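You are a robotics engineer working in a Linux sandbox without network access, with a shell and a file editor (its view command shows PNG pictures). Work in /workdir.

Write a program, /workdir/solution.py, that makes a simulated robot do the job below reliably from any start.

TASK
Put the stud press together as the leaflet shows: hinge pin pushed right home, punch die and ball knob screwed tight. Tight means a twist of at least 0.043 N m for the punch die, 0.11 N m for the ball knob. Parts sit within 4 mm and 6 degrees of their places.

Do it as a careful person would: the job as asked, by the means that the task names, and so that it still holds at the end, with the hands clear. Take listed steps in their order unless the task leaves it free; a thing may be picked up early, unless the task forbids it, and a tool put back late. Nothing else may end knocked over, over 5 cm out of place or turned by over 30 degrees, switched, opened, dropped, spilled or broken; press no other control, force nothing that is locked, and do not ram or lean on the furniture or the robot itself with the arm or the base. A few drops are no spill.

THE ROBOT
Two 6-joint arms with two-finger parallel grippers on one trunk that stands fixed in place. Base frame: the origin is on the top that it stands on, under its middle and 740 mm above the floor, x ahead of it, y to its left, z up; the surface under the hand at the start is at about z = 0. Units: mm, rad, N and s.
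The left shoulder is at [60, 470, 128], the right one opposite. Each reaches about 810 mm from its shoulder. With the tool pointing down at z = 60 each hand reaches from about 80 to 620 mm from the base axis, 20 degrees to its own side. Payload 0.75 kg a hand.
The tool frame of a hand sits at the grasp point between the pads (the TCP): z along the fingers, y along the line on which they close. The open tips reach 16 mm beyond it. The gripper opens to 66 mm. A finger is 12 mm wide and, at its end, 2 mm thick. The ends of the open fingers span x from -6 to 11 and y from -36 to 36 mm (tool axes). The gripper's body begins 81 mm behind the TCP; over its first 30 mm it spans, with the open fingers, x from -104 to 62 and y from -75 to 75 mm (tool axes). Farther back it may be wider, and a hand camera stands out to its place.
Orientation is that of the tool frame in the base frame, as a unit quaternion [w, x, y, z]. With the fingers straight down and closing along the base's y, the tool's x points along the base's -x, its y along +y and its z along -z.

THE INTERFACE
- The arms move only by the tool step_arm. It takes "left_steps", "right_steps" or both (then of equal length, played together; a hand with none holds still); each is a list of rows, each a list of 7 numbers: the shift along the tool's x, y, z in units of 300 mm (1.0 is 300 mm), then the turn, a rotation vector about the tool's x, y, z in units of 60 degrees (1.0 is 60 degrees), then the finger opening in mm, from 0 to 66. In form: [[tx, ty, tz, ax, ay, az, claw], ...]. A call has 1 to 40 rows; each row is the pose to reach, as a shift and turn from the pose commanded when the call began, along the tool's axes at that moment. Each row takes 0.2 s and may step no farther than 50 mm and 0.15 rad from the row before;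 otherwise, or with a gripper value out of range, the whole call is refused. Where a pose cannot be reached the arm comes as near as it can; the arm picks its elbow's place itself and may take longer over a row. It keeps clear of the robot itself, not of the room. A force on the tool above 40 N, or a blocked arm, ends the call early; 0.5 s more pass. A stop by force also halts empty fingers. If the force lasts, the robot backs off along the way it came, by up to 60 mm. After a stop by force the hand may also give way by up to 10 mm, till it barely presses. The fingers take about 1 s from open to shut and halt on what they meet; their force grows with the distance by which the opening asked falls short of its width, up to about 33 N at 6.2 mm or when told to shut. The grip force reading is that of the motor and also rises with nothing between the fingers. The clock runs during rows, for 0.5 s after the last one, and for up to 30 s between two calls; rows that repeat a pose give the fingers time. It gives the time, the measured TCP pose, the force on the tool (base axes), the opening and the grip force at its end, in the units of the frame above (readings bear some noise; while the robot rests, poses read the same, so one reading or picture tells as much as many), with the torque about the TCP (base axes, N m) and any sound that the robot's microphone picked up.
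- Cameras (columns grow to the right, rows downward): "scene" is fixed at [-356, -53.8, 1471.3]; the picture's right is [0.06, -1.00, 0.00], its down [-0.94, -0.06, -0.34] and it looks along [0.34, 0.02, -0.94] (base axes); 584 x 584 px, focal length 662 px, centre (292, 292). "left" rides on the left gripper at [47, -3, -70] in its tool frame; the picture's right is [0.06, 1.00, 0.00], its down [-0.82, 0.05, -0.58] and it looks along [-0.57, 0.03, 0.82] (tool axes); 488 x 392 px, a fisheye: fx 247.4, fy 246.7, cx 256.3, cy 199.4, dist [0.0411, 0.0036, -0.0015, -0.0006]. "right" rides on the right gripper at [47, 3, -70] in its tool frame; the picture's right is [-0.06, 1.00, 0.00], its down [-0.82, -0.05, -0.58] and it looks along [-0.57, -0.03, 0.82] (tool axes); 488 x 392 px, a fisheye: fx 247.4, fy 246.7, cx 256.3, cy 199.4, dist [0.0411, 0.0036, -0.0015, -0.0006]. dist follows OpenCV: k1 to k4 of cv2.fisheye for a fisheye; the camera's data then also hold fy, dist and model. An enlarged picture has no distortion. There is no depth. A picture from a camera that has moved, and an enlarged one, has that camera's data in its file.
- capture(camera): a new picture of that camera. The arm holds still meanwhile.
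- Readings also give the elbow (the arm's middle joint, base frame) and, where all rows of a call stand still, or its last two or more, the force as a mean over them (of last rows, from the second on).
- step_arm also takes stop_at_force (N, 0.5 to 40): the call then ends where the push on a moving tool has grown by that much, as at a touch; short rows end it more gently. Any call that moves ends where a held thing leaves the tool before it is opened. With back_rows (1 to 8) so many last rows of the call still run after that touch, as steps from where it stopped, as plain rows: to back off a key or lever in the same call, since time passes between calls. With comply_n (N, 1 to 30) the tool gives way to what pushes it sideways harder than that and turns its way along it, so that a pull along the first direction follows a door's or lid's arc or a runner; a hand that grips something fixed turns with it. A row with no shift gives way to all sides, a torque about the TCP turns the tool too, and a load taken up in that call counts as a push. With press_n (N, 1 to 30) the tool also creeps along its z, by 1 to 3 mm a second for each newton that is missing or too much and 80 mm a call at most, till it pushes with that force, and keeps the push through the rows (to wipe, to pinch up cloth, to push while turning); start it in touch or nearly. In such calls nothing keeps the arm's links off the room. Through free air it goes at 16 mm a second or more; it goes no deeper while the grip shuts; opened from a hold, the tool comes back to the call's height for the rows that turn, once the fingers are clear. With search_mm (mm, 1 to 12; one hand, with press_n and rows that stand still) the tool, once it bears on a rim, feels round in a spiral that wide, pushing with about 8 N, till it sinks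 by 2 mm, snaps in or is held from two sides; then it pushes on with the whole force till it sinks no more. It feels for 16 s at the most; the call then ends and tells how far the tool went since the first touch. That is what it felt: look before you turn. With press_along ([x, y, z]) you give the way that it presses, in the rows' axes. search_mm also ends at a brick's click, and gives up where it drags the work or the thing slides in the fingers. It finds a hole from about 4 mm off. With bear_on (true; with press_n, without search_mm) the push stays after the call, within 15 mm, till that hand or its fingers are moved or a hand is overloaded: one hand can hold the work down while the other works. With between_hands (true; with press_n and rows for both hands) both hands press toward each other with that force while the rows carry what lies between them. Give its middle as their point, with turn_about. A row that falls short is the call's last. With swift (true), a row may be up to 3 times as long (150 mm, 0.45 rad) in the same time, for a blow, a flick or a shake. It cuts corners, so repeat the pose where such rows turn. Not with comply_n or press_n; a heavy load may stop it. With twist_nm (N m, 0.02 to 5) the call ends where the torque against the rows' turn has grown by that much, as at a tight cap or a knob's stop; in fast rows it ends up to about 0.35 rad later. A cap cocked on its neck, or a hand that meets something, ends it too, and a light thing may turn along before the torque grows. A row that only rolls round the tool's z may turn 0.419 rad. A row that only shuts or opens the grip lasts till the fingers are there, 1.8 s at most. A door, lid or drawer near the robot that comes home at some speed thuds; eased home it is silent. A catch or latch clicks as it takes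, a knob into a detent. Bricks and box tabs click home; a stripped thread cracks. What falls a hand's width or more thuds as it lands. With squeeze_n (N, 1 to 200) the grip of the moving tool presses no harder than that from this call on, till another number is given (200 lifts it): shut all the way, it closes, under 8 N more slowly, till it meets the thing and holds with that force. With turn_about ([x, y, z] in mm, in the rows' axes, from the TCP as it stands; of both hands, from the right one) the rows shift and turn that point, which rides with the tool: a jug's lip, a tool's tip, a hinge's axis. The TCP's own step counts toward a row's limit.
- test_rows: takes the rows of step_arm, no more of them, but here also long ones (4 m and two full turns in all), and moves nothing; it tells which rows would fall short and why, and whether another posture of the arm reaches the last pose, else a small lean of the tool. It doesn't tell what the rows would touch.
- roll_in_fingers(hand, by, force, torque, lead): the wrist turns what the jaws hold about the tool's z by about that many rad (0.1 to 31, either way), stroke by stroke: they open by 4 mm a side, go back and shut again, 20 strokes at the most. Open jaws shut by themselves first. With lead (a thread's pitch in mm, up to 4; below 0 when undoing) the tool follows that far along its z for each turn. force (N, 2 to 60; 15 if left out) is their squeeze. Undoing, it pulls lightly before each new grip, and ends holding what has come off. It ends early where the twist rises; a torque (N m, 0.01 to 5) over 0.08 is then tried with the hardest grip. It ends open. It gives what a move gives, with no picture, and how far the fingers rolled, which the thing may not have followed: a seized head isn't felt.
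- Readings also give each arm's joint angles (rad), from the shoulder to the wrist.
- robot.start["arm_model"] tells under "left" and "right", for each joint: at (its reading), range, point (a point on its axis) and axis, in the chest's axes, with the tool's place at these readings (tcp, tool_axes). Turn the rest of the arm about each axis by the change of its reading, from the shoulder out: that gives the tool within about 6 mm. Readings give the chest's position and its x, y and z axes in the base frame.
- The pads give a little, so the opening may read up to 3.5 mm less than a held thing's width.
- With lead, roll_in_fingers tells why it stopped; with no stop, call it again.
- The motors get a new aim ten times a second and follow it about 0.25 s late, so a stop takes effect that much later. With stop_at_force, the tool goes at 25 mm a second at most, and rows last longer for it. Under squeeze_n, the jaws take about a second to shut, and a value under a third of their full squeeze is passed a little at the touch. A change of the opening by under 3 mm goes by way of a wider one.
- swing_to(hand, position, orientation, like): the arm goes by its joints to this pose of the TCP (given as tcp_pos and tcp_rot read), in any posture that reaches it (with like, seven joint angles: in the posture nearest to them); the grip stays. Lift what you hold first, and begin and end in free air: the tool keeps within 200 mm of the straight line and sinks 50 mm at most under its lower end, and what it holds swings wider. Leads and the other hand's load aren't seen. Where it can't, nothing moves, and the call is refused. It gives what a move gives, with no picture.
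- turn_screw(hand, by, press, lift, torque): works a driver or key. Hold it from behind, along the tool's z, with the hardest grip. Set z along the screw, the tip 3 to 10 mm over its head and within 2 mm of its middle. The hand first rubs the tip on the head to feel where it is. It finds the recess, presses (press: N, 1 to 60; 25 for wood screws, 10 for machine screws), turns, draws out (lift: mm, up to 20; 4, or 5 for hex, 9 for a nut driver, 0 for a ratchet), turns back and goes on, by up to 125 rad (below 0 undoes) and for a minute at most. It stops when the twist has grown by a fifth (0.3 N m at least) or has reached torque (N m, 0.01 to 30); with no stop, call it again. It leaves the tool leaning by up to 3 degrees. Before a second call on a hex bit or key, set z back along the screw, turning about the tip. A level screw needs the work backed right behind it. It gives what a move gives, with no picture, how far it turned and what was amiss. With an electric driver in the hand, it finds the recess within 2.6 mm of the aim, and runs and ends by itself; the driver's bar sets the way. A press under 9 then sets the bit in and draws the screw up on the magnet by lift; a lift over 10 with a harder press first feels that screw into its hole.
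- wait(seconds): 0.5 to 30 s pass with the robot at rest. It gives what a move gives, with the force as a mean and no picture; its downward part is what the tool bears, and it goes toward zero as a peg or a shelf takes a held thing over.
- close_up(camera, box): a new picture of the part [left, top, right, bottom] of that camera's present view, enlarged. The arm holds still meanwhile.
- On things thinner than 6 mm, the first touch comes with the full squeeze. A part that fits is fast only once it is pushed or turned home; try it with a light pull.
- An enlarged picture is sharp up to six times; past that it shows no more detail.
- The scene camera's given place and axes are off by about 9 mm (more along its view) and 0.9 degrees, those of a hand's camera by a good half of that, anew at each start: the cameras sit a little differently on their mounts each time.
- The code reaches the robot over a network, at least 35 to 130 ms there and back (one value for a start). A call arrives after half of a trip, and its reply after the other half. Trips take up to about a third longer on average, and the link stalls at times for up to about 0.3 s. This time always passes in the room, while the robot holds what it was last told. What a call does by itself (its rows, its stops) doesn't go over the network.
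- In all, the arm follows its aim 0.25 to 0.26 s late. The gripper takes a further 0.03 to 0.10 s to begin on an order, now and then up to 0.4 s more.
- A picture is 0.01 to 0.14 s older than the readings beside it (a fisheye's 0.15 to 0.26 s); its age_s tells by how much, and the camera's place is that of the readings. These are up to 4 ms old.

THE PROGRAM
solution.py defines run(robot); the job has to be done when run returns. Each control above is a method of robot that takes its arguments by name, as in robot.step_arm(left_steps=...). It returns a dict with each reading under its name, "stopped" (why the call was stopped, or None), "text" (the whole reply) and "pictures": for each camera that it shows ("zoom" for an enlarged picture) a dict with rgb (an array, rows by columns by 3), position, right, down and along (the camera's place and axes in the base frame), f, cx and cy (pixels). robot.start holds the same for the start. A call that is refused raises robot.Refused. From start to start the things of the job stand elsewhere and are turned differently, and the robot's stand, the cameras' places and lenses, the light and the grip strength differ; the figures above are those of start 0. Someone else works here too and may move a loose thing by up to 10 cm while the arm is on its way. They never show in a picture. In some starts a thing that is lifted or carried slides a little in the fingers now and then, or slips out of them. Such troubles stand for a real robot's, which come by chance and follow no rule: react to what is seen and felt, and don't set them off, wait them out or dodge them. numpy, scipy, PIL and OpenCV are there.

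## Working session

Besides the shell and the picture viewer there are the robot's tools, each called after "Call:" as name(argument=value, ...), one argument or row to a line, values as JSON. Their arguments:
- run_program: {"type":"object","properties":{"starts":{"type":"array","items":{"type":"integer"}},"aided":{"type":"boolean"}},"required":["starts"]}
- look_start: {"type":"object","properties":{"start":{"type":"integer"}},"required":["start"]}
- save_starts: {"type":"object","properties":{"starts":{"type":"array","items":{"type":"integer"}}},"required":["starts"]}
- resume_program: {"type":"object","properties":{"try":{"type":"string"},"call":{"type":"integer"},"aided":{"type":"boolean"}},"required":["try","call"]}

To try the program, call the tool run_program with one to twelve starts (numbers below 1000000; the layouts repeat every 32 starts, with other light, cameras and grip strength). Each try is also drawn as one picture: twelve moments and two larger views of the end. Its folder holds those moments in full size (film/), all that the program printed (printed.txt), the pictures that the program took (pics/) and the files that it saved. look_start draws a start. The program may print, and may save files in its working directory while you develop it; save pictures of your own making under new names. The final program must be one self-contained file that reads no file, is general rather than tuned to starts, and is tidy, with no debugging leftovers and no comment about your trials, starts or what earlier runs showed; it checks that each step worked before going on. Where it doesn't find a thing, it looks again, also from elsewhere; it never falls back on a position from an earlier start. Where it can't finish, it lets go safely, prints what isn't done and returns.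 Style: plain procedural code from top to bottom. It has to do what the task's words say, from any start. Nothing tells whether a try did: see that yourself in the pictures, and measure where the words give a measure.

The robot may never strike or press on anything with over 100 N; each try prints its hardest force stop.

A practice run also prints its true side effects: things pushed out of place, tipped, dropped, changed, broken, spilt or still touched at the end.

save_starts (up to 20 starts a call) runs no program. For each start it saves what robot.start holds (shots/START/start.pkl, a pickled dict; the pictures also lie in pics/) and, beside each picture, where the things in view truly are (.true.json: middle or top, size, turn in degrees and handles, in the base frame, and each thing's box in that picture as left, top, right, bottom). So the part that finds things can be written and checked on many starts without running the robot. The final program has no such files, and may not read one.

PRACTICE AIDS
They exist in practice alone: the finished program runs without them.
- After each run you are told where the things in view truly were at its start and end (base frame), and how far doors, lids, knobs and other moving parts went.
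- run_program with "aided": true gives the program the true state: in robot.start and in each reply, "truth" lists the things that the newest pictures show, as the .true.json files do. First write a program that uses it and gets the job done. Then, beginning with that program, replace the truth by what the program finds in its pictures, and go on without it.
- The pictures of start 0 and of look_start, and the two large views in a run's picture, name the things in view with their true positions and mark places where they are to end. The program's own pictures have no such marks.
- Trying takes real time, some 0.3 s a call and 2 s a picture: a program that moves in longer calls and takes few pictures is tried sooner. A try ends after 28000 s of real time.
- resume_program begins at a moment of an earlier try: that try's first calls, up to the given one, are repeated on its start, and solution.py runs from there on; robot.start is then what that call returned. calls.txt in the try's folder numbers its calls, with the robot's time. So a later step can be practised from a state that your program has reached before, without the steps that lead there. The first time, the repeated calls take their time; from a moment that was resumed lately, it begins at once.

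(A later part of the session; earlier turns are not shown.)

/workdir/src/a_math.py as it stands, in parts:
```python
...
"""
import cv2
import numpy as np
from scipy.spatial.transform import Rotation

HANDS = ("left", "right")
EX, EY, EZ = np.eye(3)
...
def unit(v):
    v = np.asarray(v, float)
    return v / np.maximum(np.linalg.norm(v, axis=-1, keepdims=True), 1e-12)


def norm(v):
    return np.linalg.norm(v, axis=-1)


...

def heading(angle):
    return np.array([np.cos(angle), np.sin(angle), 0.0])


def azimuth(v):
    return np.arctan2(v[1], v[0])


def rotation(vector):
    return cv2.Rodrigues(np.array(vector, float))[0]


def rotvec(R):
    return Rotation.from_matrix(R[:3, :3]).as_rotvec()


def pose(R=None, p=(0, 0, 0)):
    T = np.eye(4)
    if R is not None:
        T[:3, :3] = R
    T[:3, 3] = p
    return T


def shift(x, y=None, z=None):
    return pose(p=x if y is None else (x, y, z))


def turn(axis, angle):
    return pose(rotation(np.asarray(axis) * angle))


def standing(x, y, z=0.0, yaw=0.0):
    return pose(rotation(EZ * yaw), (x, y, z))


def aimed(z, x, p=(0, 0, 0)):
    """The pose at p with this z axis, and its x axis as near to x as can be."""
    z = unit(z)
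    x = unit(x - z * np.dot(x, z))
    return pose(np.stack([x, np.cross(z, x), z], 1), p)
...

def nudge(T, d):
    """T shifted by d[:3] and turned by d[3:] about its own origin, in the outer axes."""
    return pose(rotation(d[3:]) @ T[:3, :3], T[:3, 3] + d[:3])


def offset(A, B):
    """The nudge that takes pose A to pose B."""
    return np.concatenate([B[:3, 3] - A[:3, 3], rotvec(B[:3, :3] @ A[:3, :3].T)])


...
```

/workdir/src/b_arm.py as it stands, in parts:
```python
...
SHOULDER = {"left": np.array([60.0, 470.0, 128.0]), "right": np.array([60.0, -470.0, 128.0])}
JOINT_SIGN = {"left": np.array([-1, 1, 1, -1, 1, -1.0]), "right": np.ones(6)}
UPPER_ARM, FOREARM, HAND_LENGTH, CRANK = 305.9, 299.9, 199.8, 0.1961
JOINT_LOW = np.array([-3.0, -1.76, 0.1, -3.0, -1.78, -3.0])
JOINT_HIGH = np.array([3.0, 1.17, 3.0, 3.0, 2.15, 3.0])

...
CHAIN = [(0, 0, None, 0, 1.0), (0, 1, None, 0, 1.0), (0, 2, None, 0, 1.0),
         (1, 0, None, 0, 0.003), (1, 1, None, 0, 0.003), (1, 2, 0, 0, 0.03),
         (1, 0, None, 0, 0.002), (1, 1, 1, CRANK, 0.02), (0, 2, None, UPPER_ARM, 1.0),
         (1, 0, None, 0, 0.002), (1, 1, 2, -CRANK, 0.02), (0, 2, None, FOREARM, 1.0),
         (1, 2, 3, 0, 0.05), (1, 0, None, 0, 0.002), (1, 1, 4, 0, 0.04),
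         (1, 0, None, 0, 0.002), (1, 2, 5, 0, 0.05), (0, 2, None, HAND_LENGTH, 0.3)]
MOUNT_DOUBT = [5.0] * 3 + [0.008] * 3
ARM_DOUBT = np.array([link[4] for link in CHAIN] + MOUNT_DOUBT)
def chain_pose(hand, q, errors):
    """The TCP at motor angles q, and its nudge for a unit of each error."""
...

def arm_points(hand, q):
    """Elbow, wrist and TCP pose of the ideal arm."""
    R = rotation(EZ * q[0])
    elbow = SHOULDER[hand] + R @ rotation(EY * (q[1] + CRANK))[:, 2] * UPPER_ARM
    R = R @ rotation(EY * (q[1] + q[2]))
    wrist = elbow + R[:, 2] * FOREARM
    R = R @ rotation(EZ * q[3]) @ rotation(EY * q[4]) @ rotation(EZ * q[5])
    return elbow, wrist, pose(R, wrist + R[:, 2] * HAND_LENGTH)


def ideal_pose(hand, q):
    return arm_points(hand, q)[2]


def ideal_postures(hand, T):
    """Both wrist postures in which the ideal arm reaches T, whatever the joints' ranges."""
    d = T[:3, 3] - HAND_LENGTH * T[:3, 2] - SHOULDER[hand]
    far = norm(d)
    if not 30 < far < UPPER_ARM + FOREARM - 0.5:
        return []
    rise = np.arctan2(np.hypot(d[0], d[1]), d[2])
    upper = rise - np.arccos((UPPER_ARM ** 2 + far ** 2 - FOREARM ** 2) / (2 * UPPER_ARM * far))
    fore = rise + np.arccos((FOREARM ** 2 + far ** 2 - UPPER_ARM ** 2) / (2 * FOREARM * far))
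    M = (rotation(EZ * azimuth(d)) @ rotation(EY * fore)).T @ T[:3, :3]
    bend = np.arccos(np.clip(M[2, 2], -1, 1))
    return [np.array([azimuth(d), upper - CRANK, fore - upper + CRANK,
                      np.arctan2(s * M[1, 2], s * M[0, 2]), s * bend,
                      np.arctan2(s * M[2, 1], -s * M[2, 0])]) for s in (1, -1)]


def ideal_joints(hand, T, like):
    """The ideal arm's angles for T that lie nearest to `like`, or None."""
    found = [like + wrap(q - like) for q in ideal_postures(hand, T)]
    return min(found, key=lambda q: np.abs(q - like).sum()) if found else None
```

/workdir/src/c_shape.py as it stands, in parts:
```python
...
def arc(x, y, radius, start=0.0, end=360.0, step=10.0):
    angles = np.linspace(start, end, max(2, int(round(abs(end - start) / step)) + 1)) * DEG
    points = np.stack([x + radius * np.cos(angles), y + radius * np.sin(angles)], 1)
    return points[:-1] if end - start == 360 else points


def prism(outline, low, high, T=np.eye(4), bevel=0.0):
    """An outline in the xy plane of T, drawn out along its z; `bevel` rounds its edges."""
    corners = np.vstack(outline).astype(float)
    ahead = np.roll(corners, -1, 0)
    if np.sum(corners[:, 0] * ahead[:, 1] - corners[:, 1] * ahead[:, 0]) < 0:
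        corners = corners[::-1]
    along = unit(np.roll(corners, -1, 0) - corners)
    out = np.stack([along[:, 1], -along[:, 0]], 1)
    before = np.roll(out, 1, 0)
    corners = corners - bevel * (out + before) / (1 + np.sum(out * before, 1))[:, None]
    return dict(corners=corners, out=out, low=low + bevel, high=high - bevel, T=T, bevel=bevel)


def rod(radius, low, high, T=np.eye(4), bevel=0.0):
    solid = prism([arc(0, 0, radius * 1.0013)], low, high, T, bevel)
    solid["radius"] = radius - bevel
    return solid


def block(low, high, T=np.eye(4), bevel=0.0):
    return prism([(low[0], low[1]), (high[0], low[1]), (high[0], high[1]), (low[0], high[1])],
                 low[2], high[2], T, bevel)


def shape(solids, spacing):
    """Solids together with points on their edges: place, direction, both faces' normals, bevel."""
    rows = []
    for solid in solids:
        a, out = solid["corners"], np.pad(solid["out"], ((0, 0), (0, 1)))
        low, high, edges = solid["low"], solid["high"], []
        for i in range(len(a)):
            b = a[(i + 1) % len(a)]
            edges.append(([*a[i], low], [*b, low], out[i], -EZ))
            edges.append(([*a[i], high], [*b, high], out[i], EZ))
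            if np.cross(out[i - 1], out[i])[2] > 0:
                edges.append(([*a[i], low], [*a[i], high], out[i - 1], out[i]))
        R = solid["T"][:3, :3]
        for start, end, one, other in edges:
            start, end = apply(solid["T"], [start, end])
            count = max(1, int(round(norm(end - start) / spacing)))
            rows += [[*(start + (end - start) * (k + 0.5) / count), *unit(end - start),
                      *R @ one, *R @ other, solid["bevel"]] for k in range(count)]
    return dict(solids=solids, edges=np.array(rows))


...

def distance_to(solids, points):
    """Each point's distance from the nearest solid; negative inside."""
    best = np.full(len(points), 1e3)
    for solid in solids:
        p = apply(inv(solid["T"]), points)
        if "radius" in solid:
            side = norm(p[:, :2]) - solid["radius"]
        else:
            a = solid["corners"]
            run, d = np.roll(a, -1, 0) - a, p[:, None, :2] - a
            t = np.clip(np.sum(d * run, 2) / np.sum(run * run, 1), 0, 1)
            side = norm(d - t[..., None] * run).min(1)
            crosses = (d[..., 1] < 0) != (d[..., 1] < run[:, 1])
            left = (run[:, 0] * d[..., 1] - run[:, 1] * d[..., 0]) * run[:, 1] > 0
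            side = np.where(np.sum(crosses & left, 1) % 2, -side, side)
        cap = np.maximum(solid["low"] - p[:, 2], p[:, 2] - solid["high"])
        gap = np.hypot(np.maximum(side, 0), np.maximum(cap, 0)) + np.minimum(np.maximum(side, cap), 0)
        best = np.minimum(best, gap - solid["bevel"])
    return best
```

View /tmp/m.png

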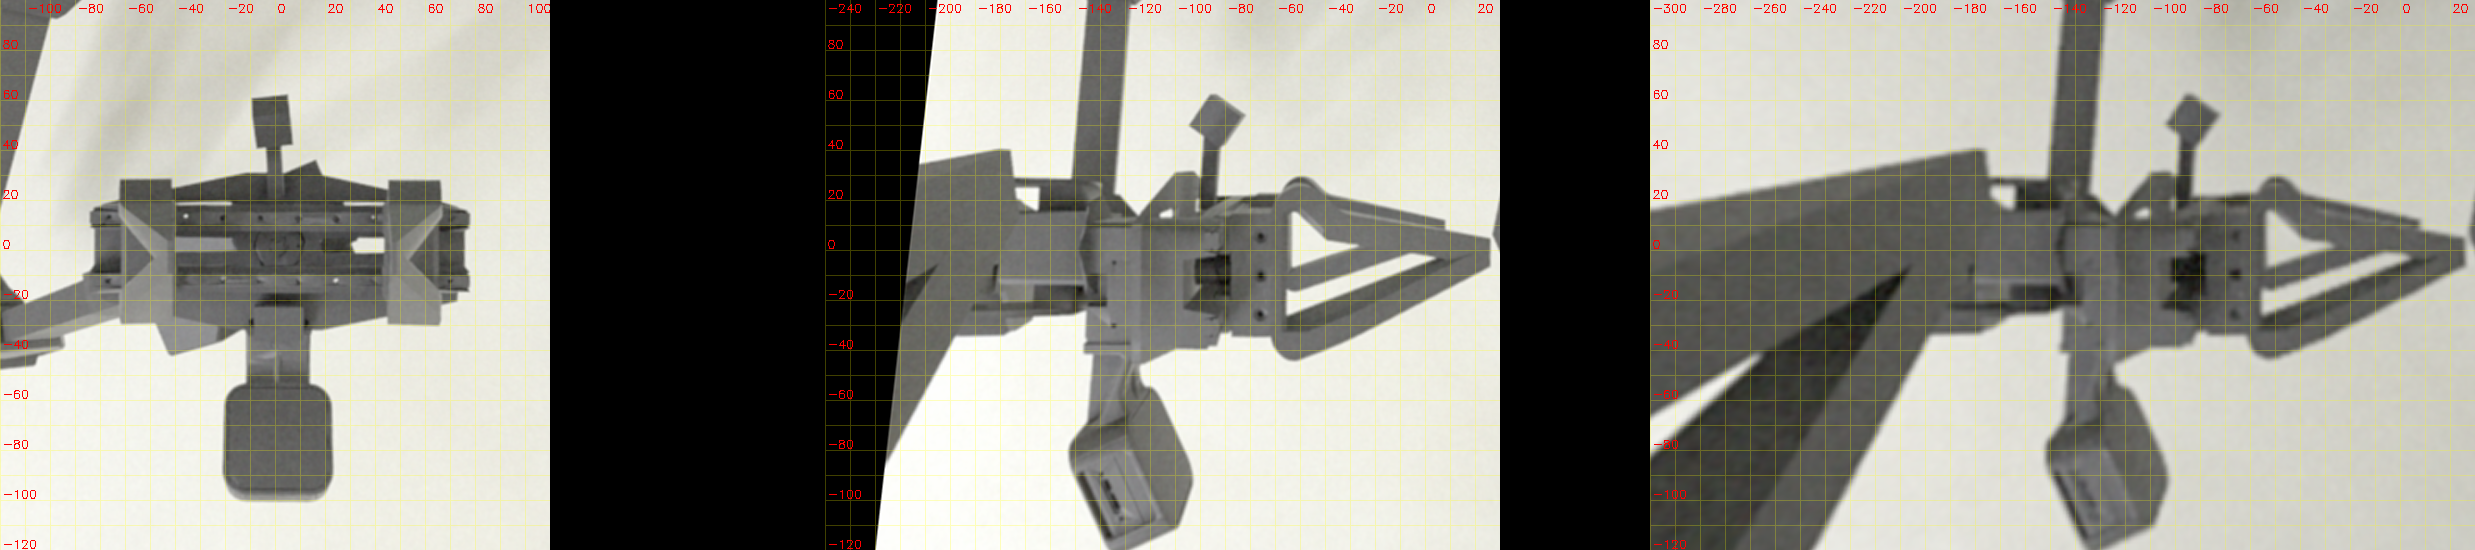

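```bash
cd /workdir && python3 - <<'E'
import re
s=open('src/a_math.py').read()
s=s.replace('''import cv2
import numpy as np
''','''from types import SimpleNamespace

import cv2
import numpy as np
''')
s=s[:s.index('def heading')]+'''def heading(angle):
    return np.stack([np.cos(angle), np.sin(angle), 0 * np.asarray(angle, float)], -1)


def azimuth(v):
    return np.arctan2(v[..., 1], v[..., 0])


def rotation(vector):
    return cv2.Rodrigues(np.array(vector, float))[0]


def rotvec(R):
    return Rotation.from_matrix(R[..., :3, :3]).as_rotvec()


def pose(R=np.eye(3), p=(0, 0, 0)):
    T = np.zeros(np.broadcast_shapes(np.shape(R)[:-2], np.shape(p)[:-1]) + (4, 4))
    T[..., :3, :3], T[..., :3, 3], T[..., 3, 3] = R, p, 1
    return T


def shift(x, y, z):
    return pose(p=np.stack(np.broadcast_arrays(x, y, z), -1))


def turn(axis, angle):
    """The turn, or an array of turns, about a unit axis through the origin."""
    K, angle = np.cross(np.eye(3), axis), np.asarray(angle, float)[..., None, None]
    return pose(np.eye(3) + np.sin(angle) * K + (1 - np.cos(angle)) * (K @ K))


def standing(x, y, z=0.0, yaw=0.0):
    return shift(x, y, z) @ turn(EZ, yaw)


def aimed(z, x, p=(0, 0, 0)):
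    """The pose at p with this z axis, and its x axis as near to x as can be."""
    z = unit(z)
    y = unit(np.cross(z, x))
    return pose(np.stack(np.broadcast_arrays(np.cross(y, z), y, z), -1), p)


def inv(T):
    R = np.swapaxes(T[..., :3, :3], -1, -2)
    return pose(R, -(R @ T[..., :3, 3:])[..., 0])


def apply(T, points):
    """The points, given in the axes of T (or of each T), in the outer axes."""
    moved = np.asarray(points, float) @ np.swapaxes(T[..., :3, :3], -1, -2)
    return moved + (T[..., None, :3, 3] if T.ndim > 2 and np.ndim(points) > 1 else T[..., :3, 3])


'''+s[s.index('def nudge'):]
s=s.replace("return np.concatenate([B[:3, 3] - A[:3, 3], rotvec(B[:3, :3] @ A[:3, :3].T)])","return np.concatenate([B[..., :3, 3] - A[..., :3, 3], rotvec(B @ inv(A))], -1)")
open('src/a_math.py','w').write(s)
s=open('src/b_arm.py').read()
s=s.replace('''JOINT_LOW = np.array([-3.0, -1.76, 0.1, -3.0, -1.78, -3.0])
JOINT_HIGH = np.array([3.0, 1.17, 3.0, 3.0, 2.15, 3.0])''','''JOINT_LOW = np.array([-2.4, -1.7, 0.55, -2.95, 0.2, -2.95])
JOINT_HIGH = np.array([2.4, 1.15, 2.95, 2.95, 2.12, 2.95])''')
s=s.replace("MOUNT_DOUBT =","JOINT_LINKS = [i for i, link in enumerate(CHAIN) if link[2] is not None]\nMOUNT_DOUBT =")
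s=s[:s.index('def arm_points')]+'''def arm_points(hand, q):
    """Elbow, wrist and TCP pose of the ideal arm, for one posture or an array of them."""
    q = np.moveaxis(q, -1, 0)
    T = turn(EZ, q[0])
    elbow = SHOULDER[hand] + (T @ turn(EY, q[1] + CRANK))[..., :3, 2] * UPPER_ARM
    T = T @ turn(EY, q[1] + q[2])
    wrist = elbow + T[..., :3, 2] * FOREARM
    T = T @ turn(EZ, q[3]) @ turn(EY, q[4]) @ turn(EZ, q[5])
    return elbow, wrist, pose(T[..., :3, :3], wrist + T[..., :3, 2] * HAND_LENGTH)


def ideal_pose(hand, q):
    return arm_points(hand, q)[2]


def ideal_joints(hand, T):
    """The ideal arm's angles for T, with the elbow up; a straight arm where T is too far."""
    d = T[..., :3, 3] - HAND_LENGTH * T[..., :3, 2] - SHOULDER[hand]
    far = np.clip(norm(d), 30, UPPER_ARM + FOREARM - 0.01)
    rise = np.arctan2(norm(d[..., :2]), d[..., 2])
    upper = rise - np.arccos((UPPER_ARM ** 2 + far ** 2 - FOREARM ** 2) / (2 * UPPER_ARM * far))
    fore = rise + np.arccos((FOREARM ** 2 + far ** 2 - UPPER_ARM ** 2) / (2 * FOREARM * far))
    M = turn(EY, -fore) @ turn(EZ, -azimuth(d)) @ T
    return np.stack([azimuth(d), upper - CRANK, fore - upper + CRANK,
                     np.arctan2(M[..., 1, 2], M[..., 0, 2]), np.arccos(np.clip(M[..., 2, 2], -1, 1)),
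                     np.arctan2(M[..., 2, 1], -M[..., 2, 0])], -1)


def joint_room(hand, q):
    """How far each posture is from the ends of the joints' ranges and from above the shoulder."""
    wrist = arm_points(hand, q)[1] - SHOULDER[hand]
    out = np.sum(wrist * heading(q[..., 0]), -1)
    return np.minimum(np.minimum(q - JOINT_LOW, JOINT_HIGH - q).min(-1), (out - 110) / 300)


arms = {hand: SimpleNamespace(errors=np.zeros(len(ARM_DOUBT)), play=np.zeros(6), opening=66.0, held=None)
        for hand in HANDS}


def tool_pose(hand, q=None):
    """Where the TCP truly is, by what is known of the arm's errors."""
    return chain_pose(hand, arms[hand].q if q is None else q, arms[hand].errors)[0]


def rough_joints(hand, T):
    """Motor angles for T, or an array of poses, to about a millimetre."""
    return ideal_joints(hand, T) - arms[hand].errors[JOINT_LINKS]


def exact_joints(hand, T):
    q = rough_joints(hand, T)
    for _ in range(2):
        reached, rates = chain_pose(hand, q, arms[hand].errors)
        q = q + np.clip(np.linalg.lstsq(rates[:, JOINT_LINKS], offset(reached, T), rcond=1e-6)[0], -0.1, 0.1)
    return q


def motor_angles(hand, reply):
    """The motor angles that agree best with the rounded readings of joints and TCP."""
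    q = np.delete(reply[hand + "_joint angles"], 2) * JOINT_SIGN[hand]
    read = pose(Rotation.from_quat(np.roll(reply[hand + "_tcp_rot"], -1)).as_matrix(), reply[hand + "_tcp_pos"])
    reached, rates = chain_pose(hand, q, np.zeros(len(CHAIN)))
    weight = 1 / np.array([0.1] * 3 + [6e-4] * 3 + [3e-4] * 6)
    A, b = np.vstack([rates[:, JOINT_LINKS], np.eye(6)]), np.append(offset(reached, read), np.zeros(6))
    return q + np.linalg.lstsq(A * weight[:, None], b * weight, rcond=None)[0]
'''
open('src/b_arm.py','w').write(s)

s=open('src/c_shape.py').read()
s=s.replace('''    return dict(corners=corners, out=out, low=low + bevel, high=high - bevel, T=T, bevel=bevel)''',
'''    box = np.array([[*corners.min(0) - bevel, low], [*corners.max(0) + bevel, high]])
    return dict(corners=corners, out=out, low=low + bevel, high=high - bevel, T=T, bevel=bevel, box=box)''')
a=s.index('def distance_to')
s=s[:a]+'''def distance_to(solids, points, far=1e3):
    """Each point's distance from the nearest solid, up to `far`; negative inside."""
    best = np.full(len(points), float(far))
    for solid in solids:
        low, high = solid["box"]
        middle = apply(solid["T"], (low + high) / 2)
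        extent = np.abs(solid["T"][:3, :3]) @ (high - low) / 2 + far
        i = np.flatnonzero(np.abs(points[:, 2] - middle[2]) < extent[2])
        i = i[np.all(np.abs(points[i, :2] - middle[:2]) < extent[:2], 1)]
        if not len(i):
            continue
        p = apply(inv(solid["T"]), points[i])
        if "radius" in solid:
            side = norm(p[:, :2]) - solid["radius"]
        elif len(solid["corners"]) == 4 and abs(solid["out"][0] @ (1, 1)) == 1:
            over = np.abs(p[:, :2] - (low + high)[:2] / 2) - (high - low)[:2] / 2 + solid["bevel"]
            side = norm(np.maximum(over, 0)) + np.minimum(over.max(1), 0)
        else:
            a = solid["corners"]
            run, d = np.roll(a, -1, 0) - a, p[:, None, :2] - a
            t = np.clip(np.sum(d * run, 2) / np.sum(run * run, 1), 0, 1)
            side = norm(d - t[..., None] * run).min(1)
            crosses = (d[..., 1] < 0) != (d[..., 1] < run[:, 1])
            left = (run[:, 0] * d[..., 1] - run[:, 1] * d[..., 0]) * run[:, 1] > 0
            side = np.where(np.sum(crosses & left, 1) % 2, -side, side)
        cap = np.maximum(solid["low"] - p[:, 2], p[:, 2] - solid["high"])
        gap = np.hypot(np.maximum(side, 0), np.maximum(cap, 0)) + np.minimum(np.maximum(side, cap), 0)
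        best[i] = np.minimum(best[i], gap - solid["bevel"])
    return best
'''
s=s.replace('''        elif len(solid["corners"]) == 4 and abs(solid["out"][0] @ (1, 1)) == 1:''','''        elif "square" in solid:''')
s=s.replace('''    return prism([(low[0], low[1]), (high[0], low[1]), (high[0], high[1]), (low[0], high[1])],
                 low[2], high[2], T, bevel)''','''    outline = [(low[0], low[1]), (high[0], low[1]), (high[0], high[1]), (low[0], high[1])]
    return dict(prism(outline, low[2], high[2], T, bevel), square=True)''')
s=s.replace('''    solid = prism([arc(0, 0, radius * 1.0013)], low, high, T, bevel)
    solid["radius"] = radius - bevel
    return solid''','''    return dict(prism([arc(0, 0, radius * 1.0013)], low, high, T, bevel), radius=radius - bevel)''')
s=s.replace('def shape(solids, spacing):','def shape(solids, spacing, **traits):').replace("return dict(solids=solids, edges=np.array(rows))","return dict(solids=solids, edges=np.array(rows), **traits)")
open('src/c_shape.py','w').write(s)
E
git init -q 2>/dev/null; python3 -c "
import pickle;print({k:round(float(v),2) for k,v in pickle.load(open('/tmp/d.pkl','rb')).items()})"
python3 - <<'E'
import json,glob
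for f in ('shots/2/pics/000_scene.true.json','shots/0/pics/000_scene.true.json'):
    T=json.load(open(f)); T=T if isinstance(T,list) else T.get('things',T)
    for t in T: print({k:v for k,v in t.items() if k not in('box',)})
E
```

```text
{'bf': 54.87, 'bb': -128.0, 'bw': 52.0, 'br': 18.3, 'bh': 13.2, 'bbev': 2.11, 'hr': 18.74, 'hl': 97.57, 'hh': 147.79, 'cw': 15.07, 'cbev': 1.01, 'ah': 147.27, 'af': -16.33, 'au': 111.84, 'ak': 105.95, 'ci': -73.91, 'cf': -51.69, 'cb0': -119.24, 'cb1': -111.1, 'cbr': 30.1, 'ku': -53.67, 'kz': 196.05, 'kr': 12.57, 'kb': 15.74, 'ki': 5.5, 'ko': 15.83, 'ir': 15.97, 'hbev': 0.63, 'kbev': 0.49}
{'name': 'stud press frame', 'centre': [240.0, 11.0, 105.0], 'size': [104.0, 180.0, 211.0], 'yaw': 162.0, 'tilt': 0, 'foot_top_z': [0.0, 211.0]}
{'name': 'cup die', 'centre': [150.0, 245.0, 46.0], 'size': [22.0, 22.0, 29.0], 'yaw': -90.0, 'tilt': 0, 'foot_top_z': [31.0, 60.0]}
{'name': 'return spring', 'centre': [150.0, 175.0, 61.0], 'size': [23.0, 22.0, 30.0], 'yaw': -90.0, 'tilt': 0, 'foot_top_z': [46.0, 76.0]}
{'name': 'ram', 'centre': [27.0, 89.0, 48.0], 'size': [27.0, 27.0, 96.0], 'yaw': 13.0, 'tilt': 0, 'foot_top_z': [0.0, 96.0]}
{'name': 'press lever', 'centre': [176.0, -212.0, 23.0], 'size': [10.0, 59.0, 215.0], 'yaw': -72.0, 'tilt': 90, 'foot_top_z': [18.0, 28.0]}
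{'name': 'hinge pin', 'centre': [300.0, 152.0, 7.0], 'size': [16.0, 16.0, 56.0], 'yaw': 8.0, 'tilt': 84, 'foot_top_z': [-5.0, 19.0]}
{'name': 'punch die', 'centre': [92.0, 27.0, 15.0], 'size': [15.0, 15.0, 30.0], 'yaw': 168.0, 'tilt': 0, 'foot_top_z': [0.0, 30.0]}
{'name': 'ball knob', 'centre': [-6.0, -203.0, 16.0], 'size': [33.0, 33.0, 31.0], 'yaw': -150.0, 'tilt': 0, 'foot_top_z': [0.0, 31.0]}
{'name': 'stud press leaflet', 'centre': [438.0, 10.0, 133.0], 'size': [420.0, 193.0, 265.0], 'yaw': -88.0, 'tilt': 0, 'foot_top_z': [0.0, 265.0]}
{'name': 'lever tray', 'centre': [165.0, -205.0, 9.0], 'size': [190.0, 280.0, 18.0], 'yaw': -90.0, 'tilt': 0, 'foot_top_z': [0.0, 18.0]}
{'name': 'die tray', 'centre': [165.0, 210.0, 29.0], 'size': [160.0, 225.0, 58.0], 'yaw': -90.0, 'tilt': 0, 'foot_top_z': [0.0, 58.0]}
{'name': 'stud press frame', 'centre': [172.0, 24.0, 105.0], 'size': [104.0, 180.0, 211.0], 'yaw': -98.0, 'tilt': 0, 'foot_top_z': [0.0, 211.0]}
{'name': 'cup die', 'centre': [100.0, 295.0, 46.0], 'size': [22.0, 22.0, 29.0], 'yaw': -90.0, 'tilt': 0, 'foot_top_z': [31.0, 60.0]}
{'name': 'return spring', 'centre': [100.0, 225.0, 61.0], 'size': [23.0, 22.0, 30.0], 'yaw': -90.0, 'tilt': 0, 'foot_top_z': [46.0, 76.0]}
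{'name': 'ram', 'centre': [-11.0, 99.0, 48.0], 'size': [27.0, 27.0, 96.0], 'yaw': 8.0, 'tilt': 0, 'foot_top_z': [0.0, 96.0]}
{'name': 'press lever', 'centre': [138.0, -178.0, 23.0], 'size': [10.0, 59.0, 215.0], 'yaw': -77.0, 'tilt': 90, 'foot_top_z': [18.0, 28.0]}
{'name': 'hinge pin', 'centre': [160.0, 144.0, 7.0], 'size': [16.0, 16.0, 56.0], 'yaw': 156.0, 'tilt': 84, 'foot_top_z': [-7.0, 21.0]}
{'name': 'punch die', 'centre': [44.0, 302.0, 21.0], 'size': [15.0, 15.0, 30.0], 'yaw': -42.0, 'tilt': 0, 'foot_top_z': [6.0, 36.0]}
{'name': 'ball knob', 'centre': [-62.0, -168.0, 15.0], 'size': [33.0, 33.0, 31.0], 'yaw': 93.0, 'tilt': 134, 'foot_top_z': [-13.0, 43.0]}
{'name': 'die tray', 'centre': [115.0, 260.0, 29.0], 'size': [160.0, 225.0, 58.0], 'yaw': -90.0, 'tilt': 0, 'foot_top_z': [0.0, 58.0]}
{'name': 'stud press leaflet', 'centre': [403.0, 102.0, 133.0], 'size': [420.0, 193.0, 265.0], 'yaw': -90.0, 'tilt': 0, 'foot_top_z': [0.0, 265.0]}
```

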